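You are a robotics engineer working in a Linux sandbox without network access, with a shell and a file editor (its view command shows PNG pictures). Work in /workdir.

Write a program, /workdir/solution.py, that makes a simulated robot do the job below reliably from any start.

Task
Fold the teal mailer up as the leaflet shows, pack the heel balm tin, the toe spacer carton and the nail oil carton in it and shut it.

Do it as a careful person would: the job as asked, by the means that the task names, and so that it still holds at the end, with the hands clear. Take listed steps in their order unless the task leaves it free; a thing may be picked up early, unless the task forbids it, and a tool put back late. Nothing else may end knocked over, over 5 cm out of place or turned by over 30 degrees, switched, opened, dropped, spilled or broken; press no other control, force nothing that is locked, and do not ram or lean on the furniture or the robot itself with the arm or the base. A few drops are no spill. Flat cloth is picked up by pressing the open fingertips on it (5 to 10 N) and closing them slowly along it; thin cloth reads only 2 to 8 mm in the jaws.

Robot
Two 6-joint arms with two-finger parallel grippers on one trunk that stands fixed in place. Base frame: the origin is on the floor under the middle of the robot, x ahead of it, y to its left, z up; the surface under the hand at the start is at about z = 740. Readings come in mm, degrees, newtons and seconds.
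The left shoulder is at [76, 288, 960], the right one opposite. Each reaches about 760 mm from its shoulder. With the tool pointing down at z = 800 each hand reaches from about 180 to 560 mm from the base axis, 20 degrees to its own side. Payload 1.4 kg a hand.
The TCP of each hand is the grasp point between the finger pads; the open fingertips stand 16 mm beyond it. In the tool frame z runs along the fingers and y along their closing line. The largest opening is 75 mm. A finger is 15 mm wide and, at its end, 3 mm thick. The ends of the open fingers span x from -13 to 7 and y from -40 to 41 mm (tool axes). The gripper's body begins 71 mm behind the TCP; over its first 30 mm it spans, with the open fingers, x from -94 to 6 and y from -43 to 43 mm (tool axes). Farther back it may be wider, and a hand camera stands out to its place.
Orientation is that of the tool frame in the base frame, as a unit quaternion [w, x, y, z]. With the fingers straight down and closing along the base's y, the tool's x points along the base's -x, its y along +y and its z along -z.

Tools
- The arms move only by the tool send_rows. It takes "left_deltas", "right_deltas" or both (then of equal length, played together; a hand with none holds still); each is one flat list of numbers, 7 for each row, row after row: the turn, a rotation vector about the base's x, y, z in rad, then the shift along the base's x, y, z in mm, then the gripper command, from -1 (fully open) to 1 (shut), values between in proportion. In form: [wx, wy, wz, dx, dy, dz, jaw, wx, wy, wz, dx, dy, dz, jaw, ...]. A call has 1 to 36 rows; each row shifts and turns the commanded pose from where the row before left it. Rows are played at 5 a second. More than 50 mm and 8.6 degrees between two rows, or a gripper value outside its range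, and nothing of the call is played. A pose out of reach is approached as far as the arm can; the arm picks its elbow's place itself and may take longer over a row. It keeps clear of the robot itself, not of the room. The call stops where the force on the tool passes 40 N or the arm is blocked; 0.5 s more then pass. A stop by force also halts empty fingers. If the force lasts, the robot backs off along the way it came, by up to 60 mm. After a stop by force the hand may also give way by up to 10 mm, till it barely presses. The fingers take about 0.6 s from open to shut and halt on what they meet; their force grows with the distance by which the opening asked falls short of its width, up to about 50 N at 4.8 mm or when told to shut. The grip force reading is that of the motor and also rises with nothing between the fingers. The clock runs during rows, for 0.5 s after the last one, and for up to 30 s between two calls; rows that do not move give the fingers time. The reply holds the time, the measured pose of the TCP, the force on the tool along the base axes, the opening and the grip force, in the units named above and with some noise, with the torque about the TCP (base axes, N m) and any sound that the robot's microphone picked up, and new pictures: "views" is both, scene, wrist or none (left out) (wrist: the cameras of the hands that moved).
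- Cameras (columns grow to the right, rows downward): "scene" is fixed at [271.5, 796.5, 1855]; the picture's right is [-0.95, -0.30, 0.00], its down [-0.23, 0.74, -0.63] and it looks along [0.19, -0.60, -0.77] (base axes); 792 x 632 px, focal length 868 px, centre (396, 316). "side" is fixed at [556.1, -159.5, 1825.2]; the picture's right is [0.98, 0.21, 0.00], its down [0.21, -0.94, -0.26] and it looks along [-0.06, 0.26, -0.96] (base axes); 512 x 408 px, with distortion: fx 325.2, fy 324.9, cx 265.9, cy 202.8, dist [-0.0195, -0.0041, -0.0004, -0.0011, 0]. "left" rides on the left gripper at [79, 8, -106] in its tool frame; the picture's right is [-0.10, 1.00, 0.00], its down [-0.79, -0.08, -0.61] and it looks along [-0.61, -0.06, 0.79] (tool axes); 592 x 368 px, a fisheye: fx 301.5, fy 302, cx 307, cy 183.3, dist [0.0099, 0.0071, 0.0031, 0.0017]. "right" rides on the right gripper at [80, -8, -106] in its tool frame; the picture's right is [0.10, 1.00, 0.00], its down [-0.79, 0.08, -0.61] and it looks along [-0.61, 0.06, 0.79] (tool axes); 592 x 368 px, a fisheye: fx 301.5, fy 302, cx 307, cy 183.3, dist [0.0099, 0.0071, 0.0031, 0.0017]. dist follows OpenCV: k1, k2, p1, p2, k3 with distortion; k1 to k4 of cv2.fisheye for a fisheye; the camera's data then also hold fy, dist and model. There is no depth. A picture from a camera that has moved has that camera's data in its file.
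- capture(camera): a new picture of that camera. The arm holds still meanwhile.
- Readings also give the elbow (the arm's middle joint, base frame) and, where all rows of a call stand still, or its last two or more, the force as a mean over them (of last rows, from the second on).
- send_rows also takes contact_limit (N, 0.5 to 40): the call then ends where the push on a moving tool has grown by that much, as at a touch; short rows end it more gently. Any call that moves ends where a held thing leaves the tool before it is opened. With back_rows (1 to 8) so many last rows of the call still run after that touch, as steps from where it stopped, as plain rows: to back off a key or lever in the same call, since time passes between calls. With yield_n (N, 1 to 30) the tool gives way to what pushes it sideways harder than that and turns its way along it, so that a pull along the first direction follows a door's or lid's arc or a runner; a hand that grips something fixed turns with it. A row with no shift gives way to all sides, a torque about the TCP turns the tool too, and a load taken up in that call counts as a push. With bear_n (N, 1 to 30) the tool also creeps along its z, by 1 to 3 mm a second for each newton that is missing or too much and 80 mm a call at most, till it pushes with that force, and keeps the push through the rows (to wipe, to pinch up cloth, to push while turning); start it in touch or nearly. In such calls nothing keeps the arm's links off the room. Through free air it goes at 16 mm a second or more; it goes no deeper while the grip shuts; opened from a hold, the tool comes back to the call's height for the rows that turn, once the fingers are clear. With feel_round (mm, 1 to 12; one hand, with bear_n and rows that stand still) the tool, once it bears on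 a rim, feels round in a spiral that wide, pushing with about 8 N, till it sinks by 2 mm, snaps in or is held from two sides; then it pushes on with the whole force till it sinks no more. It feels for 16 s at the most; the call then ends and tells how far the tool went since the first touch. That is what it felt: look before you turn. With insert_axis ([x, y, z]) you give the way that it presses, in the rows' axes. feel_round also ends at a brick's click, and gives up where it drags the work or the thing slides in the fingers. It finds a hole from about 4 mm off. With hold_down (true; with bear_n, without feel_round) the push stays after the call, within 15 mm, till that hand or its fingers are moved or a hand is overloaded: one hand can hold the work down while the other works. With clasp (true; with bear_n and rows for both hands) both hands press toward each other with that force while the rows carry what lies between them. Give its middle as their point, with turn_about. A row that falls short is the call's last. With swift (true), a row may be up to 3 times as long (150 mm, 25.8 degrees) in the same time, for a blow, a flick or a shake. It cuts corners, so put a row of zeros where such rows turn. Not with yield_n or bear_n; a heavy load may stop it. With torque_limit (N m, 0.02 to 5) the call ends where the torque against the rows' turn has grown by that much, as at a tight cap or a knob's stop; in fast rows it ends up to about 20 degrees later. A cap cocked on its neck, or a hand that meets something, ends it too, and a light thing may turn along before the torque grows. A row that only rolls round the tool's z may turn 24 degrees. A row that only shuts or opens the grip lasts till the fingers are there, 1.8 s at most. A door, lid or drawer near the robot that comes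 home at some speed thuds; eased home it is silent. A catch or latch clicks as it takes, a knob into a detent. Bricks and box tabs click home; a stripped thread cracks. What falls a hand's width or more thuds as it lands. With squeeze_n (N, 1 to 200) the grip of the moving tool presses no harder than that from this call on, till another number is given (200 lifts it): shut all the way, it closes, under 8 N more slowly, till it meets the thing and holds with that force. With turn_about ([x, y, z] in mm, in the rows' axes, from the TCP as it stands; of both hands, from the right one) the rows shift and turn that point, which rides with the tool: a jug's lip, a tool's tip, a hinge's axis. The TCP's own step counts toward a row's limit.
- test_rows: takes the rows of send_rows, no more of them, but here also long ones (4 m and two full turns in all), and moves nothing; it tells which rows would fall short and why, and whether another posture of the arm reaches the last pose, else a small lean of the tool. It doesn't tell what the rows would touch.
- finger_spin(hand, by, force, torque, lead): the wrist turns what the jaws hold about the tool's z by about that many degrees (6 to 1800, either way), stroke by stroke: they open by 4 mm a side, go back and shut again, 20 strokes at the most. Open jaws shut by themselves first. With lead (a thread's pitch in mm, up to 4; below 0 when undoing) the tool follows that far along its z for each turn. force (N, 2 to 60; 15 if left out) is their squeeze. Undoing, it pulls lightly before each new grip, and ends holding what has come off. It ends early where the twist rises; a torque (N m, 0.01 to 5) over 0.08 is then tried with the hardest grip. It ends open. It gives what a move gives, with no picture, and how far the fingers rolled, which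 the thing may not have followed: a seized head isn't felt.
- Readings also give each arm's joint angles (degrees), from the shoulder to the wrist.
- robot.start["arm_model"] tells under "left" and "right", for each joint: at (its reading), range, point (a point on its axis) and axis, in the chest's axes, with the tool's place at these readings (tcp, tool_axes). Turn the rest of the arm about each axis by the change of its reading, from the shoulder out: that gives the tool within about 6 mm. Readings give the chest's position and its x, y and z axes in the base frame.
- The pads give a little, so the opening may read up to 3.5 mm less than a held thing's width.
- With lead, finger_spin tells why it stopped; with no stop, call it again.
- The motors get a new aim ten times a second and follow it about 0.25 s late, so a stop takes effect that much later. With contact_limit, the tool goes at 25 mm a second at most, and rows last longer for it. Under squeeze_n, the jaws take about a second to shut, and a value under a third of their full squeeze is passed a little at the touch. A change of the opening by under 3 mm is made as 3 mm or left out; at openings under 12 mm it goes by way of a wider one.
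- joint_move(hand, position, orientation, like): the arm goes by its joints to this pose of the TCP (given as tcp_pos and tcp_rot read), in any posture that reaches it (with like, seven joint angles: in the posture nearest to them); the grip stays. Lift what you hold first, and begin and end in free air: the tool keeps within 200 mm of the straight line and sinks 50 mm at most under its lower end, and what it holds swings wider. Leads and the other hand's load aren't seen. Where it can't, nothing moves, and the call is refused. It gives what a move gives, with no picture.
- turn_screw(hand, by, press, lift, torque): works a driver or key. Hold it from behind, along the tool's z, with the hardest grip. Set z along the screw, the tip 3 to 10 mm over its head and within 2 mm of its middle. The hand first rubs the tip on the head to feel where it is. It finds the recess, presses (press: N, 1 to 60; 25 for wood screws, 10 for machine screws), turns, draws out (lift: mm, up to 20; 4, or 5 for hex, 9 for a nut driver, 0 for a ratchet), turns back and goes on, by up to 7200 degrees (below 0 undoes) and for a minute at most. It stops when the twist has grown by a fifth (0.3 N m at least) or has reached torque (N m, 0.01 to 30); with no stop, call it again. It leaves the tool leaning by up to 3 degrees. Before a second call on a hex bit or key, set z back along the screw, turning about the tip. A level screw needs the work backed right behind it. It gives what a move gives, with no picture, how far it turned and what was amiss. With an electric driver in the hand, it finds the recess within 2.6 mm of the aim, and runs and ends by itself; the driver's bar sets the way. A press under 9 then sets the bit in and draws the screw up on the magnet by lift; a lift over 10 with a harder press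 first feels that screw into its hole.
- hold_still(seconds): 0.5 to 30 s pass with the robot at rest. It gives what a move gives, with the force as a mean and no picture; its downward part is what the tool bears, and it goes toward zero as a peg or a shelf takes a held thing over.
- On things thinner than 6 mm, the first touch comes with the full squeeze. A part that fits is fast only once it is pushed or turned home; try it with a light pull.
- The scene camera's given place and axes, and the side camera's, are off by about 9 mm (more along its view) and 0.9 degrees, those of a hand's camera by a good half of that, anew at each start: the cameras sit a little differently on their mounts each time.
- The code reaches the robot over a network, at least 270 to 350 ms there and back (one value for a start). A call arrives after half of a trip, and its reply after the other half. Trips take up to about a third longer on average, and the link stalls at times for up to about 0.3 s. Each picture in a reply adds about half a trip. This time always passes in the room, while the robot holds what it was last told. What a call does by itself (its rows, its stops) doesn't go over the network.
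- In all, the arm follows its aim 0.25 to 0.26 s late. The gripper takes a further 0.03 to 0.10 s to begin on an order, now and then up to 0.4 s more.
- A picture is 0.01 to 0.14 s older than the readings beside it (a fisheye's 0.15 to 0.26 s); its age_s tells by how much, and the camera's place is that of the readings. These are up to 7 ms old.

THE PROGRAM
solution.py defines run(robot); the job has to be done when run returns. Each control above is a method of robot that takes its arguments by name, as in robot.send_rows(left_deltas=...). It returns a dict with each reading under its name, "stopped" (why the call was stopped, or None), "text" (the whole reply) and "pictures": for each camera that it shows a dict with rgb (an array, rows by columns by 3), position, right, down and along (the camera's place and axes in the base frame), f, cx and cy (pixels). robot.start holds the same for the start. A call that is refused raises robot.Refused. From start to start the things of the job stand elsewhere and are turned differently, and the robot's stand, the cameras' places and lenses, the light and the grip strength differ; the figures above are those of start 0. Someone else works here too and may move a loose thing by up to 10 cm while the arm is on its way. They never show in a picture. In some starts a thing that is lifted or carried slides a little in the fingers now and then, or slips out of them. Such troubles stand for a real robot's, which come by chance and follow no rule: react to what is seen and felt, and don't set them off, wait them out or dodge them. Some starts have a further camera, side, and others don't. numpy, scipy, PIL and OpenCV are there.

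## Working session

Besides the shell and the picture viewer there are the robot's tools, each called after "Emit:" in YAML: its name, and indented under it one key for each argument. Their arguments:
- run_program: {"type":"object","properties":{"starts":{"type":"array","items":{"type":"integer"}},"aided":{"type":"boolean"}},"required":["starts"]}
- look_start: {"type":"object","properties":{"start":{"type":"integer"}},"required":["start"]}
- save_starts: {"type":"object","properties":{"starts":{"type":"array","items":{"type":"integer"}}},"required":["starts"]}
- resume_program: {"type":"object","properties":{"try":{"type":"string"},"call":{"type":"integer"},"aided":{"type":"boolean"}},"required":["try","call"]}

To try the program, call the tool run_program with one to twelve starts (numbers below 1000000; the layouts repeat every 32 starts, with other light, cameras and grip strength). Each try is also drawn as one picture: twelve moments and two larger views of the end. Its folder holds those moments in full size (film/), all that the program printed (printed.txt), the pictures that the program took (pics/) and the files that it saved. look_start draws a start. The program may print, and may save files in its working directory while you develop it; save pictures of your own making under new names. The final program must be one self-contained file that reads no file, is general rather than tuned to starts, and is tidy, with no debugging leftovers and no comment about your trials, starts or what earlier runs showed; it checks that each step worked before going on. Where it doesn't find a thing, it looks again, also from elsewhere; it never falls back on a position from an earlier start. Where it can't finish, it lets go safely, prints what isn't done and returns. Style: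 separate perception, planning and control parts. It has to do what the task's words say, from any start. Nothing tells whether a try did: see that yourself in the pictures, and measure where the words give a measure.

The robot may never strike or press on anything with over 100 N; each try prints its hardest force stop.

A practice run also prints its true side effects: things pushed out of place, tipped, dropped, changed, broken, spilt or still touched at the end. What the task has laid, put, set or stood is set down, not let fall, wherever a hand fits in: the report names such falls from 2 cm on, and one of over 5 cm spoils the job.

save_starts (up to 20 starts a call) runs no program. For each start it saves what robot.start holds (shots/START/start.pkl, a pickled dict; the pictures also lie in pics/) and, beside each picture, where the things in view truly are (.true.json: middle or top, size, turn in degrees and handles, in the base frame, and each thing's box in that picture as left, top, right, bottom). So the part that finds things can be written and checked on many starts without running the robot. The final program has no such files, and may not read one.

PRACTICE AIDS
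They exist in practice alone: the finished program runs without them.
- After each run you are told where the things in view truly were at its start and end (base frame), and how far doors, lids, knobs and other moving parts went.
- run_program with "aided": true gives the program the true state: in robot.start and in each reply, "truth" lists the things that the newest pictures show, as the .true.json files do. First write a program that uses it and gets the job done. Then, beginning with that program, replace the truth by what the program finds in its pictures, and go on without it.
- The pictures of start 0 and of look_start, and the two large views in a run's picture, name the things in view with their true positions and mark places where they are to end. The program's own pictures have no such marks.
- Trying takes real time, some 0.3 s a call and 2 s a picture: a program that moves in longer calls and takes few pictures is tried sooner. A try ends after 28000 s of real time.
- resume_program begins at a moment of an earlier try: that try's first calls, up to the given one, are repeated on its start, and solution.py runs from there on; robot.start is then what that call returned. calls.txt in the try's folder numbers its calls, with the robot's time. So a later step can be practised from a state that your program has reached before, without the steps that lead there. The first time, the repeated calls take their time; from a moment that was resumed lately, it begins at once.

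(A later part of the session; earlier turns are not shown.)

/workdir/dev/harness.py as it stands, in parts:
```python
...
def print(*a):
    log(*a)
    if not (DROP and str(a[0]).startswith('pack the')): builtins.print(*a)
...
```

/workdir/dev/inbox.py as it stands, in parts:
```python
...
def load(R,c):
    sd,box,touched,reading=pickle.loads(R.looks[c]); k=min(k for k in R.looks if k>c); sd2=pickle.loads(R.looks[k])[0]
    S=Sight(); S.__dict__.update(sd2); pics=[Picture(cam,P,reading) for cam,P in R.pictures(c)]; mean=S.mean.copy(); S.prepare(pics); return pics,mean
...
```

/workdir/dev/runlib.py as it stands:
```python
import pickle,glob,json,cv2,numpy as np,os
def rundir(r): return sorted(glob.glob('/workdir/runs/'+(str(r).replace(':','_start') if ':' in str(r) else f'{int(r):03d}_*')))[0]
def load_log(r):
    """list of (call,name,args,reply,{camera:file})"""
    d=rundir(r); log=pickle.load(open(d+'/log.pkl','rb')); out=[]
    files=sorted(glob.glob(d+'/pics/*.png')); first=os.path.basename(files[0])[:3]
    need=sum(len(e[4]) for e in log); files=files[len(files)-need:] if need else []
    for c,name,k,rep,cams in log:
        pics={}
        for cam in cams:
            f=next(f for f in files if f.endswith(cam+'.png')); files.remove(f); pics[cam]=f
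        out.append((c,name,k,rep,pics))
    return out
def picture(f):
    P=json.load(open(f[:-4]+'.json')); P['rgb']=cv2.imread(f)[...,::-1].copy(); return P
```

```bash
cd /workdir && d=$(ls -d runs/071_start68*); grep -v '^      ~' $d/trace.txt | cut -c1-200 | head -60
```

```text
# find the things @0 t=0 real=8
   [5] look lr 0.97 [448 195 -15] err [-11 12 1]  
   [5] spot True toe  [504 -159 -47] top 25 q 0.39 true [507 -174 756] -49.0 tilt 0
   [5] spot True nail [570 -117 -42] top 26 q 0.31 true [564 -125 757] -44.0 tilt 0
   [5] spot True heel [446 -214 102] top 25 q 0.48 true [447 -228 756] -54.0 tilt 0
   board [500 -165 -138] q 0.65 [505 -176 744] -49.0
   [8] look lr 0.97 [448 195 -15] err [-11 12 1]  
# fold up the front wall @8 t=9 real=28
 = pry_up Lik=0@26/32 lean=-12 along=64 tilt=44 left camera=1 level=3 
   [11] look l 0.95 [448 195 -15] err [-13 13 1]  
   [31] look lr 0.98 moved[14 -1 1] [463 193 -14] err [-14 13 1] fr=18(+1) 
# fold up the front wall @31 t=77 real=154
 = carry Rik=8@0/30 lean=10 along=55 tilt=13 left camera=1 [415 120 89]
   [34] look l 0.97 [463 193 -14] err [-14 14 1]  
   TEXT 35 ['stopped in row 14 (left hand): the force on the tool passed its limit at 40 N (the readings are from after the stop); the commanded pose is now the measured one']
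fold up the front wall: the left arm was stopped: stopped in row 14 (left hand): the force on the tool passed its limit at 40 N (the readings are from after the stop); the commanded pose is now the me
   [42] look lr 0.98 moved[51 -10 -2] [514 182 -16] err [-14 15 1] fr=30(+0) 
# fold up the front wall @42 t=103 real=196
 = carry Rik=9@0/25 lean=10 along=0 tilt=13 left camera=1 [415 120 89]
   [46] look l 0.97 [514 182 -16] err [-14 15 1]  
   [57] look lr 0.98 moved[-10 21 0] [419 127 88] err [-13 15 1]  
# fold up the front wall @57 t=140 real=272
 = set_front_wall Rik=9@0/25 lean=4 along=45 tilt=20 left camera=1 angle=150 
   [61] look l 0.95 [419 127 88] err [-14 15 1] fr=48(-1) 
   [71] look lr 0.97 [419 125 88] err [-14 14 1]  
# fold up the back wall @71 t=173 real=334
 = pin_for_lid Rbox=9@2/7 u=-20 v=27 lean_u=-39 lean_v=10 camera=82 
   [74] look r 0.96 [419 125 88] err [-10 16 2] fr=77(-2) LFE=-6(+2) RFE=-6(+2) 
 = lift_lid Lbox=13@13/21 lean=0 azimuth=185 push=8 
   [80] look l 0.92 [420 125 88] err [-11 17 2] fr=48(-1) 
   [87] look lr 0.96 [420 125 88] err [-10 17 2] ba=4(+3) 
# fold up the back wall @87 t=208 real=398
 = lift_lid Lbox=-10@2/21 lean=0 azimuth=185 push=9 
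   [90] look l 0.93 [420 125 88] err [-11 18 2] li=9(-3) 
   [97] look lr 0.95 [420 125 88] err [-10 17 2]  
# fold up the back wall @97 t=230 real=445
 = set_back_wall Rik=6@26/35 first_lean=17 last_lean=10 first_along=50 last_along=50 last_tilt=30 angle=157 
   [101] look l 0.83 [420 125 88] err [-10 17 2] li=24(-1) 
   [110] look lr 0.96 [416 128 84] err [-9 20 2] ba=29(-1) li=86(+2) tu=-18(-1) 
# fold up the back wall @110 t=263 real=512
 = pin_for_lid Lik=10@0/7 u=-21 v=27 lean_u=-38 lean_v=12 camera=80 
   [113] look r 0.92 [416 128 84] err [-9 19 2] fr=59(-2) 
 = set_back_wall Rik=6@21/30 first_lean=16 last_lean=10 first_along=50 last_along=50 last_tilt=30 angle=160 
   [119] look l 0.86 [416 129 84] err [-9 16 2] fr=48(+0) 
   TEXT 120 ['the right forearm leant on something, up to 8 N']
   [129] look lr 0.95 moved[-3 -61 10] [410 65 94] err [-6 19 2] ba=60(+0) li=74(+0) tu=-15(+0) 
# fold up the back wall @129 t=311 real=599
 = pin_for_lid Rbox=-0@2/7 u=-25 v=22 lean_u=-38 lean_v=25 camera=70 
   [132] look r 0.81 [410 65 94] err [-6 17 2] fr=73(-18) 
 = set_back_wall Rik=7@18/27 first_lean=16 last_lean=10 first_along=50 last_along=50 last_tilt=30 angle=163 
   [138] look l 0.84 [411 65 94] err [-6 17 2] fr=40(-0) 
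   [151] look lr 0.98 moved[7 -15 6] [416 49 100] err [-4 18 2] ba=95(-1) li=24(+2) LBE=-23(-1) RBE=-23(-1) 
# fold in the left ears @151 t=363 real=701
 = carry Lbox=-1@21/30 REFUSED lean=45 along=59 tilt=13 left camera=1 [370 110 0]
 = carry Lik=2@0/25 REFUSED lean=15 along=-45 tilt=5 left camera=1 [380 174 26]
 = carry Rik=7@0/26 lean=10 along=55 tilt=12 left camera=1 [391 189 51]
   [155] look l 0.92 [416 50 100] err [-6 18 2] fr=59(-1) 
   [166] look lr 0.96 moved[9 -7 1] [408 163 50] err [-8 19 2] fr=77(-2) ba=88(+0) 
# fold in the left ears @166 t=411 real=784
 = carry Rik=7@0/25 lean=9 along=-56 tilt=13 left camera=1 [370 110 -0]
```

```bash
cd /workdir && sed -n 270,470p src/55_moves.py
```

```text
@tunable(first_lean=(-25, 16, 35), last_lean=(-25, 10, 35), first_along=(10, 50, 70), last_along=(10, 50, 70),
         last_tilt=(10, 30, 45))
def set_back_wall(m, first_lean, last_lean, first_along, last_along, last_tilt, angle):
    """From behind the lid, folds the back wall so far over that it springs back to upright.

    Once the left hand bears down on the mailer through the wall, the right one gets out from under the lid.
    """
    def pushing(wall, moment):
        lean = np.interp(wall, (45., 115.), (first_lean, last_lean))
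        along = np.interp(wall, (45., 115.), (first_along, last_along))
        u = np.interp(wall + max(lid, 0.), (30., 55., 72., 85., 100., 120.), (280., 268., 225., 185., 150., 122.))
        R = Fork('back', -1, lean, 0.).axes(np.clip(132. - wall, last_tilt, 52.))
        return fingertip_on(m, 'lid' if u > 125. else 'back', u, along, {'back': wall, 'lid': min(112. - wall, lid)}, R,
                            moment / (u - HALF_DEPTH), step=16.)

    def aside(wall):
        return Way(pushing(wall, 0.).at + (20 * X if wall > 60. else -22 * Z))

    def bearing(wall, forth, down):
        way = pushing(wall, 0.)
        way.force = vec(-forth, 0., -down)
        return way

    lid = m.box['lid']
    first = pushing(m.box['back'], 0.)
    m.reach('left', Way(first.at + 55 * X - 18 * Z, first.R, first.point, 0.,
                        touch=dict.fromkeys(('tuck', 'lid', 'back'), ANYHOW)))
    m.look('left')
    start, lid = m.box['back'], m.box['lid']
    walls = [wall for wall in (35., 50., 62., 72., 85., 100., 112., 125., 135.) if wall > start + 7.]
    m.move('left', aside(start), *(pushing(wall, 170. + 2. * wall) for wall in walls), bearing(142., 2., 8.), still=1)
    release(m, 'right')
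    m.park('right')
    m.move('left', bearing(angle, .5, 15.), still=1)
    m.push_home('left', -Z, 24.)
    lid = 0.
    last = pushing(86., 0.)
    m.move('left', bearing(135., .5, 3.), pushing(110., 50.), last,
           Way(last.at + 45 * X - 5 * Z, folds={'left back ear': -22., 'right back ear': -22.}))


def sweep_limits(first, last):
    """Limits for the first and the last posture of a sweep (two leans and the camera's azimuth)."""
    ranges = {'u': (-55, 50), 'v': (-40, 65), 'camera': (60, 300)}
    return {f'{end}_{name}': (low, usual, high) for end, posture in (('first', first), ('last', last))
            for (name, (low, high)), usual in zip(ranges.items(), posture)}


def sweep(m, side, name, spots, moment, angle, postures, giving=0., brace=0.):
    """Folds a flap about an upright crease with the shut fingertips, from one posture to another."""
    hand, start = FLANK[side], m.box[name]
    first, last = (vec(*(postures[f'{end}_{part}'] for part in ('u', 'v', 'camera'))) for end in ('first', 'last'))
    radius = abs(spots[0][1] - PANELS[INDEX[name]].crease[1])
    parent = PANELS[INDEX[name]].parent
    upright = m.box[parent]

    def pushing(a, share=1.):
        done = np.clip(a / angle, 0., 1.)
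        u, v, camera = first + done * (last - first)
        spot = spots[0] + done * (spots[1] - spots[0])
        folds = {name: a, parent: min(upright + share * giving * (cos(a) + .6), 92.)}
        return fingertip_on(m, name, *spot, folds, posture(u, side * v, side * camera),
                            share * moment / radius, step=8.)

    clear = pushing(start - 22., 0.)
    m.reach(hand, Way(clear.at - 45 * clear.R[:, 2], clear.R, clear.point, 0., touch={name: FROM_OUTSIDE}))
    m.look(hand)
    start, upright = m.box[name], m.box[parent]
    m.move(hand, Way(pushing(start - 22., 0.).at, step=15.), pushing(start, 0.),
           *(pushing(a) for a in np.linspace(start, angle, 9)[1:]), still=1, brace=brace)
    rest = rest_after(angle)
    clear = pushing(rest - 20., 0.)
    m.move(hand, pushing(angle - 25., .6), pushing(angle - 50., .3), pushing(rest, 0.),
           Way(clear.at, clear.R, clear.point), Way(clear.at - 45 * clear.R[:, 2]), brace=brace)


@tunable(**sweep_limits((-9, 50, 95), (-1, 44, 128)))
def fold_front_ear(m, side, angle, **postures):
    spot = vec(-98., side * 145.)
    sweep(m, side, FLANK[side] + ' front ear', (spot, spot), 90., angle, postures)


@tunable(**sweep_limits((7, 56, 181), (-25, 26, 266)))
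def fold_back_ear(m, side, angle, **postures):
    spots = vec(86., side * 147.), vec(98., side * 145.)
    sweep(m, side, FLANK[side] + ' back ear', spots, 90., angle, postures, giving=7.)


def tip_up(m, hand, side, angle):
    """The holding hand rolls the mailer about the lower edge of its own side."""
    at, R = m.here(hand)
    pivot, turn = -side * HALF_WIDTH * Y, rx(side * angle)
    m.move(hand, Way(pivot + turn @ (at - pivot), turn @ R, force=-6 * Z * (angle < 0.), turn=3.))


def side_panels(side):
    return [f'{FLANK[side]} {part}' for part in ('outer', 'top', 'inner', 'front ear', 'back ear')]


def note_locked(box, side):
    box.lock({'front': 90., **dict(zip(side_panels(side), (90., 87., 93., 90., 90.)))})


def on_side_wall(m, side, lean, along, wall, roll, radius, tilt, opening, force):
    """The waypoint at which the inner finger holds a side wall at an angle, rolled over by another."""
    outer, top, inner, *_ = side_panels(side)
    fork, folds = Fork(outer, -side, lean, 0.), {outer: wall, top: roll / 2, inner: roll / 2}
    spot, normal = m.box.folded(folds).on_panel(inner, along, side * (173.1 + radius))
    return Way(spot - CARD / 2 * normal, fork.axes(tilt), fork.inner(opening + 6. * (roll < 90.)), opening,
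               force=force * normal, folds=folds, step=14.)


@tunable(lean=(-10, 29, 45), along=(-35, -8, 35))
def raise_side_wall(m, side, lean, along):
    """While the other hand tips the mailer, the fingers get under a side wall and swing it up."""
    def pushing(wall, roll, radius, tilt, force):
        return on_side_wall(m, side, lean, along, wall, roll, radius, tilt, 0., force)

    hand, under = FLANK[side], vec(along, side * 212., 12.)
    first = pushing(0., 0., 40., 52., 0.)
    m.reach(hand, Way(under + vec(0., side * 50., 35.), first.R, first.point, 0.,
                      touch=dict.fromkeys(side_panels(side), ANYHOW)))
    m.look(hand)
    tip_up(m, OTHER[hand], side, 11.)
    m.move(hand, Way(under + side * 35 * Y, folds={hand + ' outer': 20.}), Way(under))
    m.move(hand, pushing(28., 5., 42., 52., 1.5))
    tip_up(m, OTHER[hand], side, -11.)
    last = pushing(rest_after(90.), 0., 42., 52., 0.)
    m.move(hand, pushing(45., 8., 42., 52., 1.7), pushing(65., 8., 38., 48., 1.8), pushing(90., 10., 30., 42., 2.5),
           pushing(65., 4., 38., 48., .8), last, Way(last.at + side * 45 * Y))


@tunable(lean=(48, 49, 51), along=(26, 36, 40), first_lean=(-10, 29, 50))
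def roll_side_wall(m, side, lean, along, first_lean):
    """Rolls a raised side wall over the ears and presses its tabs home with a sliding pinch and the palm."""
    hand = FLANK[side]
    outer, top, inner, *_ = side_panels(side)
    fork, rolled = Fork(outer, -side, lean, 0.), m.box[top] + m.box[inner]

    def pushing(wall, roll, *more):
        share = np.clip((wall + roll - 50.) / 110., 0., 1.)
        return on_side_wall(m, side, first_lean + share * (lean - first_lean), along - 40. * (1. - share),
                            wall, max(roll, rolled), *more)

    def outside():
        return pushing(m.box[outer], 0., 42., 52., 0., 0.)

    first = outside()
    m.reach(hand, Way(first.at + vec(0., side * 40., rolled / 3), first.R, first.point, 0.,
                      touch=dict.fromkeys(side_panels(side), WITH_PALM)))
    m.look(hand)
    m.move(hand, outside(), pushing(max(65., m.box[outer]), 8., 38., 48., 0., 1.), pushing(88., 10., 42., 35., 0., 2.))
    m.move(hand, pushing(92., 45., 47., 25., 60., 4.), pushing(92., 70., 47., 18., 70., 4.),
           pushing(91., 95., 47., 12., 64., 4.))

    def pinching(roll, tilt):
        way = pushing(90., roll, 47., tilt, 0., 0.)
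        way.opening = (HALF_WIDTH + CARD / 2 - side * way.at[1]) / cos(tilt) + 2.
        way.point, way.force = fork.inner(way.opening), 4. * cos(roll - 90.) * -Z - Z
        return way

    m.move(hand, pinching(115., 10.), pinching(135., 6.), pinching(155., 3.))
    seat = vec(along - (TIP - PALM)[2] * sin(lean), side * 99.8, WALL + CARD + 4.)
    m.move(hand, Way(seat - side * 6 * Y + 6 * Z, fork.axes(0.), PALM, 23., force=-Z, step=4.))
    for squeeze, push in m.until_clicks(2, ((12., 22.), (9., 28.), (15., 30.), (7., 30.))):
        m.move(hand, Way(force=-Z), Way(opening=23., shut=False, rows=2), Way(seat - side * 4 * Y + 13 * Z))
        m.move(hand, Way(seat + 13 * Z, opening=9., shut=True, folds={top: 90., inner: 90.}), still=3,
               squeeze=HARDEST_GRIP)
        m.move(hand, Way(rows=2), Way(seat, force=-push * Z), still=3, squeeze=squeeze)
    m.move(hand, Way(force=-6 * Z))
    m.move(hand, Way(opening=9., shut=True), still=2, squeeze=HARDEST_GRIP)
    note_locked(m.box, side)
    m.grips[hand] = open_and_leave, 30., 65., 40.


def open_and_leave(m, hand, opening=40., back=62., up=0.):
    m.move(hand, Way(force=NO_FORCE), Way(opening=opening, shut=False, rows=3))
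    at, R = m.here(hand)
    m.move(hand, Way(at + up * Z - back * R[:, 2]))


@tunable(lean_u=(0, 12, 45), lean_v=(10, 62, 65), camera=(60, 179, 300))
def stand_back_wall(m, side, lean_u, lean_v, camera, push):
    """Nudges the back wall on until its ears rest on the base."""
    hand, R = FLANK[side], posture(lean_u, side * lean_v, side * camera)

    def pushing(angle, force):
        return fingertip_on(m, 'back', 108., side * 88., {'back': angle}, R, force, step=8.)

    clear = pushing(m.box['back'], 0.)
    m.reach(hand, Way(clear.at + 18 * X - 40 * R[:, 2], R, clear.point, 0.,
                      touch=dict.fromkeys(('back', 'lid', hand + ' wing'), FROM_OUTSIDE)))
    m.look(hand)
    m.move(hand, Way(pushing(m.box['back'], 0.).at + 18 * X), pushing(m.box['back'], 0.), pushing(93., push), still=1)
    m.push_home(hand, -X, push + 2.)
    m.move(hand, Way(pushing(90., 0.).at + 18 * X, force=NO_FORCE), Way(clear.at + 18 * X - 40 * R[:, 2]))
```

```bash
cd /workdir && d=$(ls -d runs/071_start68*); awk '/@71 /,/@110 /' $d/trace.txt | cut -c1-160; d=$(ls -d runs/071_start62*); awk '/# fold up the back wall/,/# fold in the left/' $d/trace.txt | cut -c1-160 | head -40
```

```text
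# fold up the back wall @71 t=173 real=334
 = pin_for_lid Rbox=9@2/7 u=-20 v=27 lean_u=-39 lean_v=10 camera=82 
      ~72 travel r at [-20 27 38] short [-1 -4 0] w 0.0
   [74] look r 0.96 [419 125 88] err [-10 16 2] fr=77(-2) LFE=-6(+2) RFE=-6(+2) 
      ~75 move r at [-20 27 3] short [5 -4 2] w 0.0
      ~76 move r at [-20 27 3] short [7 -3 2] w 0.0
 = lift_lid Lbox=13@13/21 lean=0 azimuth=185 push=8 
      ~78 travel l at [244 111 30] short [-7 5 3] w 45.1
   [80] look l 0.92 [420 125 88] err [-11 17 2] fr=48(-1) 
      ~81 move l at [230 110 1] short [-4 -1 -0] w 45.5
      ~82 move l at [221 110 55] short [0 1 3] w 45.1
      ~83 move l at [235 111 95] short [-1 0 -1] w 45.1
      ~84 travel l at [219 83 271] short [2 -6 2] w 45.1
   [87] look lr 0.96 [420 125 88] err [-10 17 2] ba=4(+3) 
# fold up the back wall @87 t=208 real=398
 = lift_lid Lbox=-10@2/21 lean=0 azimuth=185 push=9 
      ~88 travel l at [244 111 30] short [-3 8 3] w 45.1
   [90] look l 0.93 [420 125 88] err [-11 18 2] li=9(-3) 
      ~91 move l at [230 110 1] short [-3 1 -2] w 45.5
      ~92 move l at [221 110 55] short [0 -2 -0] w 45.1
      ~93 move l at [235 111 95] short [-0 1 -2] w 45.1
      ~94 travel l at [219 84 271] short [4 -6 -0] w 45.1
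   [97] look lr 0.95 [420 125 88] err [-10 17 2]  
# fold up the back wall @97 t=230 real=445
 = set_back_wall Rik=6@26/35 first_lean=17 last_lean=10 first_along=50 last_along=50 last_tilt=30 angle=157 
      ~99 travel l at [317 50 62] short [-4 1 7] w 0.0
   [101] look l 0.83 [420 125 88] err [-10 17 2] li=24(-1) 
      ~102 move l at [15 50 40] short [9 1 -9] w 0.0
      ~103 move r at [-108 49 124] short [-1 6 -1] w 0.0
      ~104 travel r at [-504 82 271] short [5 1 -2] w 0.0
      ~105 move l at [6 50 26] short [12 0 2] w 0.0
      ~106 move l at [116 50 117] short [3 1 -2] w 0.0
      ~107 travel l at [219 84 271] short [4 -3 -5] w 0.0
   [110] look lr 0.96 [416 128 84] err [-9 20 2] ba=29(-1) li=86(+2) tu=-18(-1) 
# fold up the back wall @110 t=263 real=512
# fold up the back wall @59 t=145 real=333
 = pin_for_lid Rbox=7@2/7 u=-21 v=27 lean_u=-40 lean_v=11 camera=83 
      ~60 travel r at [-21 27 38] short [-2 -2 -2] w 0.0
   [62] look r 0.95 [421 154 89] err [-7 -5 -1] fr=77(-0) RFE=-5(+3) 
      ~63 move r at [-21 27 3] short [2 -6 4] w 0.0
      ~64 move r at [-21 27 3] short [6 -6 4] w 0.0
 = lift_lid Lbox=14@13/21 lean=0 azimuth=185 push=8 
      ~65 travel l at [244 111 30] short [3 0 3] w 45.3
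   [67] look l 0.93 [422 154 89] err [-7 -5 -1] fr=49(-2) 
      ~68 move l at [230 110 1] short [-1 -1 0] w 45.9
      ~69 move l at [221 110 55] short [-2 -2 2] w 45.3
      ~70 move l at [235 111 95] short [-2 -1 -1] w 45.3
      ~71 travel l at [209 96 271] short [-2 -0 -0] w 45.3
   [74] look lr 0.97 [422 154 89] err [-7 -5 -1] ba=17(+1) 
# fold up the back wall @74 t=178 real=396
 = set_back_wall Rbox=12@19/36 first_lean=18 last_lean=10 first_along=52 last_along=50 last_tilt=30 angle=157 
      ~75 travel l at [326 52 46] short [-4 -0 -1] w 0.0
   [77] look l 0.83 [422 154 89] err [-7 -5 -1]  
      ~78 move l at [15 50 40] short [3 -5 -6] w 0.0
      ~79 move r at [-110 46 124] short [1 1 3] w 0.0
      ~80 travel r at [-513 69 271] short [-0 -1 2] w 0.0
      ~81 move l at [6 50 26] short [-3 -6 -9] w 0.0
      ~82 move l at [6 50 26] short [-1 -6 -7] w 0.0
      ~83 move l at [6 50 26] short [-0 -7 -5] w 0.0
      ~84 move l at [6 50 26] short [2 -7 0] w 0.0
      ~85 move l at [116 51 117] short [-0 -1 2] w 0.0
      ~86 travel l at [209 96 271] short [1 -1 -1] w 0.0
   [89] look lr 0.93 moved[3 -11 2] [424 146 91] err [-7 -8 -1] ba=93(-1) LBE=-34(-0) RBE=-34(-0) 
# fold in the left ears @89 t=213 real=465
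```

```bash
cd /workdir && for n in 61 63 64; do d=$(ls -d runs/071_start$n*); echo "== $n"; awk '/# pack the/,0' $d/trace.txt | grep -v '^      ~' | grep -v '] look l\|] look r\|board \[' | cut -c1-130 | awk '{k=$0; gsub(/\[[0-9]+\]/,"",k); if ($2=="spot" && $3=="False") {n++; if (n>2) next} else n=0; print}' | head -42; done
```

```text
== 61
# pack the toe spacer carton @231 t=512 real=1269
 = slide Lbox=11@7/9 right [400 85 3]
# pack the toe spacer carton @235 t=518 real=1290
# pack the toe spacer carton @244 t=536 real=1321
   [244] spot True toe  [369 -192 68] top 25 q 0.53 true [369 -183 756] 68.0 tilt 0
 = pack Rbox=3@17/22 lean=38 tilt=0 skew=-0 u=-4 shift=0 swing=-0 more_lean=-4 more_tilt=7 flip=180 facing=180 v=-53 
   [246] look_at toe  [371 -191 68] top 25 q 0.65 true [369 -183 756] 68.0 tilt 0
   DROP toe spacer carton row 9/14
   TEXT 250 ['heard: thud']
pack the toe spacer carton: test drop
# pack the toe spacer carton @257 t=565 real=1357
   [257] spot True toe  [376 -65 18] top 17 q 0.23 true [377 -47 748] 18.0 tilt 0
 = pack Rbox=-1@3/22 lean=44 tilt=-5 skew=0 u=-4 shift=0 swing=-3 more_lean=-4 more_tilt=9 flip=180 facing=180 v=-53 
   [260] look_at toe  [383 -52 17] top 17 q 0.49 true [377 -47 748] 18.0 tilt 0
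   DROP toe spacer carton row 1/8
pack the toe spacer carton: test drop
# pack the toe spacer carton @270 t=592 real=1390
   [270] spot True toe  [419 -41 181] top 17 q 0.39 true [415 -59 748] 3.0 tilt 180
 = pack Rbox=-14@5/22 lean=38 tilt=1 skew=1 u=-4 shift=0 swing=-0 more_lean=-4 more_tilt=0 flip=0 facing=180 v=-53 
   [273] look_at toe  [422 -39 175] top 17 q 0.37 true [415 -59 748] 3.0 tilt 180
pack the toe spacer carton: the right fingers stand 0 mm apart, not 36 to 47
# pack the toe spacer carton @283 t=622 real=1427
   [283] spot True toe  [418 -92 4] top 17 q 0.30
 = pack Rbox=4@17/22 lean=38 tilt=2 skew=0 u=-4 shift=0 swing=-2 more_lean=-4 more_tilt=7 flip=180 facing=180 v=-53 
   [286] look_at toe  [423 -96 14] top 17 q 0.33
pack the toe spacer carton: the right fingers stand 0 mm apart, not 36 to 47
# pack the toe spacer carton @296 t=652 real=1460
   [296] spot True toe  [420 -92 3] top 17 q 0.30 true [414 -61 748] 5.0 tilt 180
 = pack Rbox=4@17/22 lean=38 tilt=2 skew=0 u=-4 shift=0 swing=-2 more_lean=-4 more_tilt=7 flip=180 facing=180 v=-53 
   [298] look_at toe  [425 -95 14] top 17 q 0.34 true [414 -61 748] 5.0 tilt 180
pack the toe spacer carton: the right fingers stand 0 mm apart, not 36 to 47
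# pack the toe spacer carton @308 t=680 real=1493
   [308] spot True toe  [427 -90 4] top 17 q 0.29 true [421 -58 748] 5.0 tilt 180
 = pack Rbox=2@17/22 lean=40 tilt=3 skew=0 u=-4 shift=0 swing=-2 more_lean=-4 more_tilt=3 flip=180 facing=180 v=-53 
   [310] look_at toe  [433 -90 17] top 17 q 0.33 true [421 -58 748] 5.0 tilt 180
pack the toe spacer carton: the right fingers stand 0 mm apart, not 36 to 47
# pack the toe spacer carton @319 t=708 real=1530
   [319] spot True toe  [437 -110 7] top 17 q 0.28 true [431 -79 748] 7.0 tilt 180
 = pack Rbox=3@17/22 lean=38 tilt=2 skew=-0 u=-4 shift=0 swing=-2 more_lean=-4 more_tilt=6 flip=180 facing=180 v=-53 
   [321] look_at toe  [443 -113 17] top 17 q 0.33 true [431 -79 748] 7.0 tilt 180
pack the toe spacer carton: the right fingers stand 0 mm apart, not 36 to 47
# pack the toe spacer carton @330 t=735 real=1565
== 63
# pack the toe spacer carton @235 t=555 real=1347
 = slide Lbox=10@0/9 right [400 85 3]
# pack the toe spacer carton @239 t=562 real=1366
# pack the toe spacer carton @248 t=578 real=1396
   [248] spot True toe  [411 -239 22] top 25 q 0.49 true [421 -229 756] 21.0 tilt 0
 = pack Rbox=8@17/22 lean=38 tilt=3 skew=0 u=-4 shift=0 swing=-1 more_lean=-4 more_tilt=9 flip=180 facing=180 v=-53 
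   [250] look_at toe  [413 -241 21] top 25 q 0.63 true [421 -229 756] 21.0 tilt 0
   DROP toe spacer carton row 2/12
pack the toe spacer carton: test drop
# pack the toe spacer carton @260 t=604 real=1428
   [260] spot True toe  [400 -217 27] top 25 q 0.26 true [403 -189 766] 25.0 tilt 30
 = pack Rblk=-12@3/23 lean=37 tilt=2 skew=0 u=-4 shift=0 swing=-1 more_lean=-4 more_tilt=1 flip=180 facing=180 v=-53 
   [262] look_at toe  [402 -197 23] top 25 q 0.37 true [403 -189 766] 25.0 tilt 30
pack the toe spacer carton: the right fingers stand 17 mm apart, not 36 to 47
# pack the toe spacer carton @271 t=630 real=1460
   [271] spot True toe  [393 -172 -156] top 25 q 0.38 true [414 -185 769] 24.0 tilt 90
 = pack Rbox=6@17/22 lean=38 tilt=5 skew=-1 u=-4 shift=0 swing=-2 more_lean=-4 more_tilt=5 flip=0 facing=180 v=-53 
   [273] look_at toe  [394 -177 -171] top 25 q 0.29 true [414 -185 769] 24.0 tilt 90
   DROP toe spacer carton row 4/9
   TEXT 277 ['heard: thud']
pack the toe spacer carton: test drop
# pack the toe spacer carton @284 t=663 real=1498
   [284] spot True toe  [431 -89 100] top 17 q 0.29 true [401 -102 755] 10.0 tilt 167
 = pack Rbox=4@17/22 lean=47 tilt=8 skew=-1 u=-3 shift=-0 swing=-2 more_lean=-7 more_tilt=1 flip=180 facing=180 v=-53 
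   [287] look_at toe  [423 -91 125] top 17 q 0.29 true [401 -102 755] 10.0 tilt 167
pack the toe spacer carton: the toe spacer carton has moved
# pack the toe spacer carton @293 t=683 real=1522
   [293] spot True toe  [398 -150 5] top 25 q 0.31 true [401 -102 755] 10.0 tilt 167
 = pack Rblk=-12@5/22 lean=36 tilt=-1 skew=2 u=-4 shift=0 swing=-0 more_lean=-4 more_tilt=3 flip=180 facing=180 v=-53 
   [296] look_at toe  [407 -139 24] top 25 q 0.32 true [401 -102 755] 10.0 tilt 167
pack the toe spacer carton: the toe spacer carton has moved
# pack the toe spacer carton @302 t=702 real=1548
   [302] spot True toe  [432 -90 100] top 17 q 0.29 true [401 -102 755] 10.0 tilt 167
 = pack Rbox=4@2/22 lean=47 tilt=7 skew=-1 u=-3 shift=-0 swing=-3 more_lean=-8 more_tilt=2 flip=180 facing=180 v=-53 
   [305] look_at toe  [427 -90 124] top 17 q 0.29 true [401 -102 755] 10.0 tilt 167
pack the toe spacer carton: the toe spacer carton has moved
# pack the toe spacer carton @311 t=721 real=1571
   [311] spot True toe  [398 -150 6] top 25 q 0.31 true [401 -102 755] 10.0 tilt 167
 = pack Rblk=-12@5/23 lean=37 tilt=-3 skew=1 u=-4 shift=0 swing=-1 more_lean=-4 more_tilt=4 flip=180 facing=180 v=-53 
   [313] look_at toe  [409 -140 25] top 25 q 0.31 true [401 -102 755] 10.0 tilt 167
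pack the toe spacer carton: the toe spacer carton has moved
# pack the toe spacer carton @319 t=738 real=1595
== 64
# pack the toe spacer carton @241 t=552 real=1345
 = slide Rbox=9@0/9 right [400 85 3]
# pack the toe spacer carton @245 t=558 real=1365
# pack the toe spacer carton @254 t=575 real=1399
   [254] spot True toe  [518 -299 136] top 25 q 0.47 true [524 -285 756] 137.0 tilt 0
 = pack Rbox=6@17/22 lean=38 tilt=4 skew=0 u=-4 shift=-0 swing=-2 more_lean=-5 more_tilt=7 flip=0 facing=180 v=-53 
   [256] look_at toe  [521 -299 137] top 25 q 0.59 true [524 -285 756] 137.0 tilt 0
   DROP toe spacer carton row 6/15
   TEXT 260 ['heard: thud']
pack the toe spacer carton: test drop
# pack the toe spacer carton @266 t=605 real=1436
   [266] spot False toe  [521 -299 137] top 25 q 0.17 true [396 -138 748] 160.0 tilt 0
   [269] spot True toe  [392 -150 163] top 17 q 0.29 true [396 -138 748] 160.0 tilt 0
 = pack Rbox=6@17/22 lean=38 tilt=4 skew=0 u=-4 shift=-0 swing=-2 more_lean=-5 more_tilt=7 flip=0 facing=180 v=-53 
   [271] look_at toe  [396 -146 161] top 17 q 0.56 true [396 -138 748] 160.0 tilt 0
   DROP toe spacer carton row 5/9
pack the toe spacer carton: test drop
# pack the toe spacer carton @281 t=636 real=1473
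   [281] spot True toe  [381 -79 -6] top 17 q 0.30 true [381 -40 748] 178.0 tilt 180
 = pack Rbox=-0@3/22 lean=37 tilt=-6 skew=3 u=-3 shift=1 swing=-1 more_lean=-5 more_tilt=13 flip=180 facing=180 v=-53 
   [283] look_at toe  [387 -70 12] top 17 q 0.31 true [381 -40 748] 178.0 tilt 180
pack the toe spacer carton: the toe spacer carton has moved
# pack the toe spacer carton @290 t=655 real=1493
   [290] spot True toe  [396 -31 176] top 17 q 0.31 true [381 -40 748] 178.0 tilt 180
 = pack Rbox=5@17/22 lean=34 tilt=5 skew=-0 u=-4 shift=0 swing=-0 more_lean=-3 more_tilt=5 flip=0 facing=180 v=-53 
   [293] look_at toe  [394 -23 161] top 17 q 0.43 true [381 -40 748] 178.0 tilt 180
pack the toe spacer carton: the right fingers stand 36 mm apart, not 36 to 47
# pack the toe spacer carton @302 t=686 real=1536
   [302] spot True toe  [388 -25 180] top 17 q 0.38 true [386 -34 748] -178.0 tilt 180
 = pack Rbox=5@17/22 lean=29 tilt=6 skew=-5 u=-6 shift=0 swing=0 more_lean=-1 more_tilt=3 flip=0 facing=180 v=-53 
   [304] look_at toe  [393 -20 164] top 17 q 0.49 true [386 -34 748] -178.0 tilt 180
pack the toe spacer carton: the right fingers stand 0 mm apart, not 10 to 75
# pack the toe spacer carton @316 t=723 real=1585
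   [316] spot True toe  [392 -23 180] top 17 q 0.38
 = pack Rbox=5@6/22 lean=29 tilt=4 skew=-3 u=-4 shift=0 swing=-0 more_lean=-0 more_tilt=7 flip=0 facing=180 v=-53 
   [318] look_at toe  [393 -15 168] top 17 q 0.49
pack the toe spacer carton: the right fingers stand 36 mm apart, not 36 to 47
# pack the toe spacer carton @327 t=754 real=1628
   [327] spot True toe  [395 -17 180] top 17 q 0.37 true [393 -25 748] 179.0 tilt 180
 = pack Rbox=1@17/22 lean=31 tilt=1 skew=-5 u=-5 shift=0 swing=0 more_lean=-2 more_tilt=5 flip=0 facing=180 v=-53 
   [329] look_at toe  [398 -8 169] top 17 q 0.48 true [393 -25 748] 179.0 tilt 180
pack the toe spacer carton: the right fingers stand 32 mm apart, not 36 to 47
```

```bash
cd /workdir && cat dev/pic.py; python3 - <<'P'
import pickle,glob
for d in sorted(glob.glob('runs/071_start*')):
    F=pickle.load(open(d+'/finds.pkl','rb'))
    print(d, [(f[0],f[1][:6],f[2][:3],f[7].get('tilt')) for f in F if f[7] and f[7].get('tilt')][:14])
P
ls runs/071_start64*/pics | sed -n 1,8p
```

```text
# pic.py RUN cols scale crop(x0,y0,x1,y1 or -) calls...
import sys; sys.path.insert(0,'/workdir/dev')
from runlib import *
log=load_log(sys.argv[1]); cols,sc=int(sys.argv[2]),float(sys.argv[3]); crop=None if sys.argv[4]=='-' else [int(x) for x in sys.argv[4].split(',')]
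ims=[]
for c in sys.argv[5:]:
    e=next(e for e in log if e[0]>=int(c) and e[4])
    for cam,f in e[4].items():
        im=cv2.imread(f)
        if crop and cam=='scene': im=im[crop[1]:crop[3],crop[0]:crop[2]]
        k=sc if cam=='scene' or not crop else (crop[3]-crop[1])*sc/im.shape[0]
        im=cv2.resize(im,None,fx=k,fy=k,interpolation=cv2.INTER_AREA if k<1 else cv2.INTER_CUBIC); cv2.putText(im,str(e[0]),(3,14),0,.5,(0,0,255),1); ims.append(im)
rows=[ims[i:i+cols] for i in range(0,len(ims),cols)]
rows=[np.hstack([cv2.copyMakeBorder(i,0,max(j.shape[0] for j in r)-i.shape[0],0,2,0) for i in r]) for r in rows]
W=max(r.shape[1] for r in rows); cv2.imwrite('/workdir/v/a.png',np.vstack([cv2.copyMakeBorder(r,0,2,0,W-r.shape[1],0) for r in rows]))
runs/071_start61 [(270, 'spot T', 'toe', 180), (273, 'look_a', 'toe', 180), (296, 'spot T', 'toe', 180), (298, 'look_a', 'toe', 180), (308, 'spot T', 'toe', 180), (310, 'look_a', 'toe', 180), (319, 'spot T', 'toe', 180), (321, 'look_a', 'toe', 180), (342, 'spot T', 'toe', 180), (344, 'look_a', 'toe', 180), (353, 'spot T', 'toe', 180), (355, 'look_a', 'toe', 180)]
runs/071_start62 []
runs/071_start63 [(260, 'spot T', 'toe', 30), (262, 'look_a', 'toe', 30), (271, 'spot T', 'toe', 90), (273, 'look_a', 'toe', 90), (284, 'spot T', 'toe', 167), (287, 'look_a', 'toe', 167), (293, 'spot T', 'toe', 167), (296, 'look_a', 'toe', 167), (302, 'spot T', 'toe', 167), (305, 'look_a', 'toe', 167), (311, 'spot T', 'toe', 167), (313, 'look_a', 'toe', 167), (319, 'spot T', 'toe', 167), (321, 'look_a', 'toe', 167)]
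runs/071_start64 [(281, 'spot T', 'toe', 180), (283, 'look_a', 'toe', 180), (290, 'spot T', 'toe', 180), (293, 'look_a', 'toe', 180), (302, 'spot T', 'toe', 180), (304, 'look_a', 'toe', 180), (327, 'spot T', 'toe', 180), (329, 'look_a', 'toe', 180), (338, 'spot T', 'toe', 180), (340, 'look_a', 'toe', 180), (349, 'spot T', 'toe', 180), (351, 'look_a', 'toe', 180)]
runs/071_start65 [(264, 'spot T', 'toe', 90), (266, 'look_a', 'toe', 90), (275, 'spot T', 'toe', 90), (278, 'look_a', 'toe', 90), (297, 'spot T', 'toe', 90), (300, 'look_a', 'toe', 90), (306, 'spot T', 'toe', 90), (308, 'look_a', 'toe', 90), (314, 'spot T', 'toe', 90), (317, 'look_a', 'toe', 90), (323, 'spot T', 'toe', 90), (325, 'look_a', 'toe', 90), (331, 'spot T', 'toe', 90), (333, 'look_a', 'toe', 90)]
runs/071_start66 [(258, 'spot T', 'toe', 22), (260, 'look_a', 'toe', 22), (269, 'spot T', 'toe', 25), (271, 'look_a', 'toe', 25), (277, 'spot T', 'toe', 25), (279, 'look_a', 'toe', 25), (286, 'spot T', 'toe', 25), (288, 'look_a', 'toe', 25), (294, 'spot T', 'toe', 25), (296, 'look_a', 'toe', 25), (302, 'spot T', 'toe', 25), (304, 'look_a', 'toe', 25), (310, 'spot T', 'toe', 25), (312, 'look_a', 'toe', 25)]
runs/071_start67 [(283, 'spot T', 'toe', 76), (285, 'look_a', 'toe', 76), (327, 'spot F', 'nai', 37), (330, 'spot T', 'nai', 37), (348, 'spot T', 'hee', 31), (351, 'look_a', 'hee', 31), (361, 'spot T', 'hee', 25), (364, 'look_a', 'hee', 25), (386, 'spot T', 'hee', 25), (389, 'look_a', 'hee', 25), (399, 'spot T', 'hee', 25), (402, 'look_a', 'hee', 25), (424, 'spot F', 'hee', 81), (427, 'spot F', 'hee', 81)]
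runs/071_start68 []
000_left.json
000_left.png
000_right.json
000_right.png
000_scene.json
000_scene.png
000_side.json
000_side.png
```

```bash
cd /workdir && mkdir -p v && python3 dev/pic.py 071:61 3 0.8 - 273 298 >/dev/null && cp v/a.png v/1.png && python3 dev/pic.py 071:64 3 0.8 - 283 304 && cp v/a.png v/2.png && python3 dev/pic.py 071:65 3 0.8 - 266 300 && cp v/a.png v/3.png && python3 dev/pic.py 071:63 3 0.8 - 262 287 && cp v/a.png v/4.png && python3 -c "
import cv2,numpy as np
cv2.imwrite('v/a.png',np.vstack([cv2.imread(f'v/{i}.png') for i in (1,2,3,4)]))"
```

```text
(no output)
```

View /workdir/v/a.png

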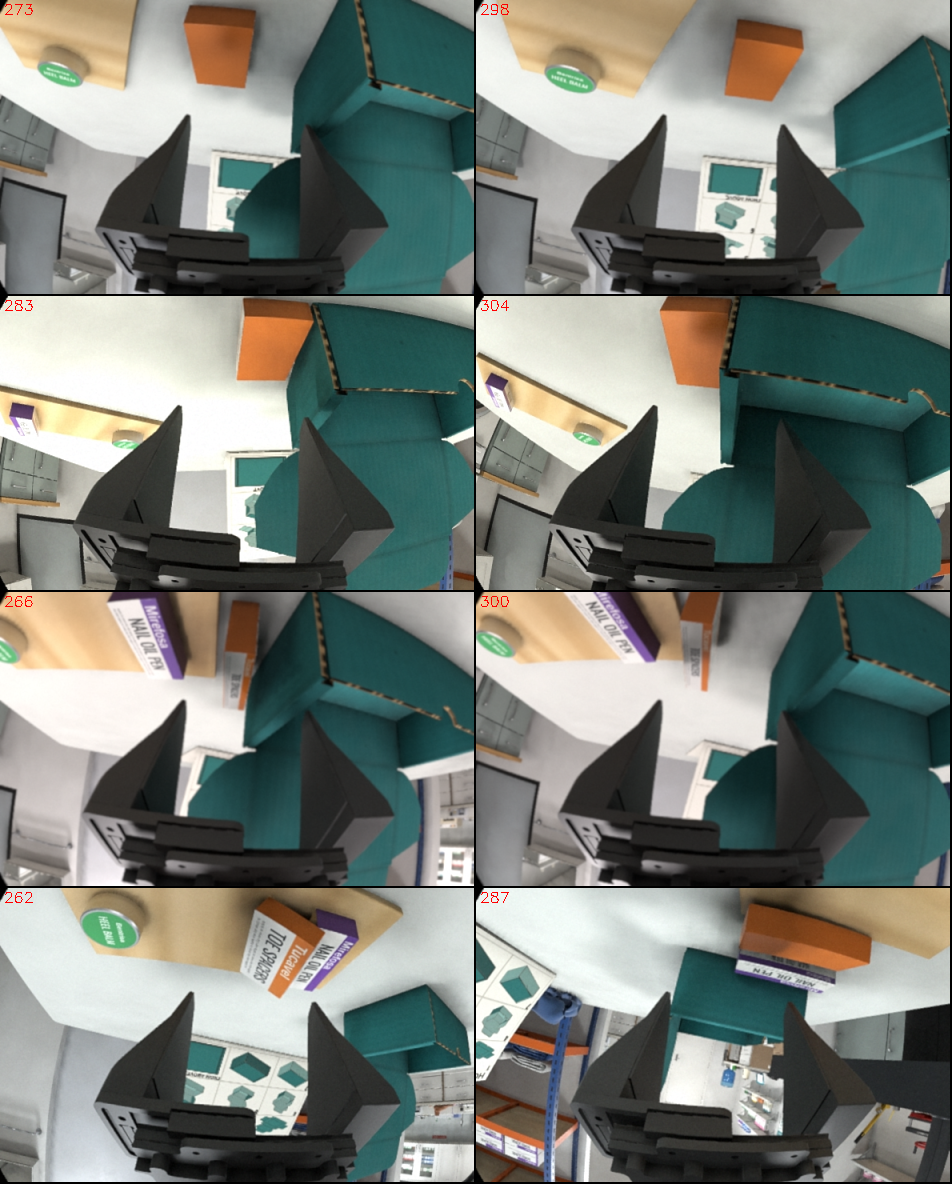

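```bash
cd /workdir && grep -l 'left the tool' runs/0[4-7]*/printed.txt | while read f; do echo "$f"; grep '^pack' $f | cut -c1-170 | head -5; done 2>/dev/null | head -50; cat src/52_places.py; grep -n "class Item" -A32 src/*.py | cut -d- -f3- ; grep -n "def holds" -A8 src/30_mailer.py
```

```text
runs/053_start3/printed.txt
pack the toe spacer carton: the right arm was stopped: stopped in row 6 (right hand): the held thing left the tool; the commanded pose is now the measured one
runs/068_start28/printed.txt
pack the toe spacer carton: the right arm was stopped: stopped in row 6 (right hand): the held thing left the tool; the commanded pose is now the measured one
runs/068_start33/printed.txt
pack the nail oil carton: the nail oil carton is not where it was
pack the heel balm tin: the right arm was stopped: stopped in row 10 (right hand): the held thing left the tool; the commanded pose is now the measured one
runs/069_start39/printed.txt
pack the nail oil carton: the right fingers stand 0 mm apart, not 24 to 35
pack the heel balm tin: the right arm was stopped: stopped in row 6 (right hand): the held thing left the tool; the commanded pose is now the measured one
runs/070_start119/printed.txt
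pack the toe spacer carton: the right arm was stopped: stopped in row 7 (right hand): the held thing left the tool; the commanded pose is now the measured one
pack the toe spacer carton: the toe spacer carton is not seen
pack the toe spacer carton: the right fingers stand 0 mm apart, not 36 to 47
pack the toe spacer carton: the right fingers stand 0 mm apart, not 36 to 47
pack the toe spacer carton: the right arm was stopped: stopped in row 9 (right hand): the held thing left the tool; the commanded pose is now the measured one
# ======================================================================
# Planning: where on the table the mailer is worked on
# ======================================================================

class Station:
    """A place at which some folds come easy, how much each of x, y and yaw matters, and
    the spots (panel, u, v) around the mailer that the fingers need there."""

    def __init__(self, ideal, scale, elbow_room=()):
        self.ideal, self.scale, self.elbow_room = vec(*ideal), vec(*scale), elbow_room

    def awkwardness(self, places):
        off = places - self.ideal
        return np.linalg.norm(np.c_[off[:, :2], wrap(off[:, 2])] / self.scale, axis=1)


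FOR_END_WALLS = Station((415, 120, 89), (35, 70, 5), [('base', -150, v) for v in (-50, 0, 50)])
FOR_SIDE_WALLS = Station((380, 70, 0), (30, 60, 6), [('right inner', u, -265) for u in (-25, 10)])
FOR_THE_LID = Station((400, 85, 3), (18, 35, 7))


class Floorplan:
    """The part of the table, from its near edge to a far limit, on which the mailer may be slid."""

    ROOM = 15.

    def __init__(self, near, far):
        self.near, self.far = near, far

    def leeway(self, m, places, spots=()):
        """The room that the mailer, folded as it is, would have at each place."""
        R, p = panel_frames(m.box.angles)
        rim = apply(R[EDGE_PANEL[::3]], EDGE_POINT[::3]) + p[EDGE_PANEL[::3]]
        rim = np.vstack([rim] + [m.box.on_panel(*spot)[0] for spot in spots])
        points = rim @ transposed(rz(places[:, 2])) + (places * (X + Y) + TABLE_Z * Z)[:, None]
        rooms = [block.gap(points) for block in m.blocks if not m.box.holds(block)]
        rooms += [self.far - points[..., 0], points[..., 0] - 130.]
        return np.minimum(np.min(rooms, (0, 2)), places[:, 0] - self.near - 35.)

    def cost(self, m, station, places):
        overhang = (self.near - places[:, 0] + HALF_DEPTH * np.abs(cos(places[:, 2]))
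                    + HALF_WIDTH * np.abs(sin(places[:, 2])))
        crowding = self.ROOM - self.leeway(m, places, station.elbow_room)
        return station.awkwardness(places) + np.maximum(overhang - 5., 0.) / 10. + np.maximum(crowding / 5., 0.) ** 2

    def better_place(self, m, station, gain):
        """The best place for a station, or None if the mailer stands about as well already."""
        grid = itertools.product(np.arange(-20., 121., 10.), np.arange(-60., 261., 20.), np.arange(-1.5, 1.6, .5))
        places = station.ideal + np.array(list(grid)) * (1., 1., station.scale[2])
        costs = self.cost(m, station, places)
        if self.cost(m, station, m.box.place[None])[0] < costs.min() + gain:
            return None
        return places[np.argmin(costs)]

    def route(self, m, goal):
        """Places by which the mailer slides to a goal clear of everything else."""
        start = m.box.place
        change = vec(*(goal - start)[:2], wrap(goal[2] - start[2]))
        share = np.linspace(0., 1., 17)[1:, None]
        wanted = np.minimum(self.leeway(m, start[None]) + 60. * share[:, 0] - 5., self.ROOM)
        rated = []
        for bulge in itertools.product((0, -25, 25, -50, 50), range(0, 201, 25), (0, -.1, .1, -.2, .2)):
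            places = start + share * change + 4. * share * (1. - share) * bulge * vec(1., 1., change[2])
            lack = np.maximum(wanted - self.leeway(m, places), 0.).sum()
            rated.append((20. * lack + np.abs(bulge) @ (1., 1., 200.), places[1::2]))
        return min(rated, key=lambda entry: entry[0])[1]


src/50_plan.py:87:class Item(Block):
    """One of the things to be packed; its long side lies along its yaw."""

    def __init__(self, name, colour, half, height, squeeze=None):
        super().__init__((0., 0., 0.), half, height)
        self.name, self.colour, self.height, self.squeeze = name, colour, height, squeeze
        self.round = half[0] == half[1]

    @property
    def bottom(self):
        return self.top - self.height


def room_around(balls, places, frames, blocks, touch=None):
    """Room between an arm and each of: mailer, table, other things, trunk; per posture.

    Toward the fingertips less room is asked for, and none at the tips themselves.
    """
    turn = rz(places[:, 2])
    local = (balls[:, :-5] - np.c_[places[:, :2], np.full(len(places), TABLE_Z)][:, None]) @ turn
    beside, before = offsets_from_panels(local, frames)
    gaps = np.hypot(beside, before) - CARD / 2 - RADII[:-5]
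    if touch is not None:
        pose, panel = np.nonzero(touch)
        behind = np.where((beside[pose, panel] < 1.) & (touch[pose, panel] == FROM_OUTSIDE)[:, None],
                          7. - before[pose, panel] - RADII[:-5], 99.)
        may_touch = np.where((touch[pose, panel] == WITH_PALM)[:, None], IS_HAND[:-5], IS_FINGER[:-5])
        gaps[pose, panel] = np.where(may_touch, behind, gaps[pose, panel])
    counted = FROM_TIP[:-5] > 10.
    scale = np.clip(FROM_TIP[:-5] / 50., 0.25, 1.)
    near = [gaps.min(1), local[..., 2] - RADII[:-5], np.full(local.shape[:2], 99.)]
    for block in blocks:
        near[2] = np.minimum(near[2], block.gap(balls[:, :-5]) - RADII[:-5])
128:    def holds(self, thing):
129-        return bool((np.abs(self.relative(thing.place)[:2]) < (HALF_DEPTH - 10., HALF_WIDTH - 15.)).all())
130-
131-    def in_line(self, name):
132-        """A panel and those of its flaps that are not yet folded."""
133-        return [name] + [p.name for p in PANELS if p.parent == name and abs(self[p.name]) < 20.]
134-
135-    def on_panel(self, name, u, v):
136-        """A point of the flat blank as it now stands, and the way that folds its panel on."""
```

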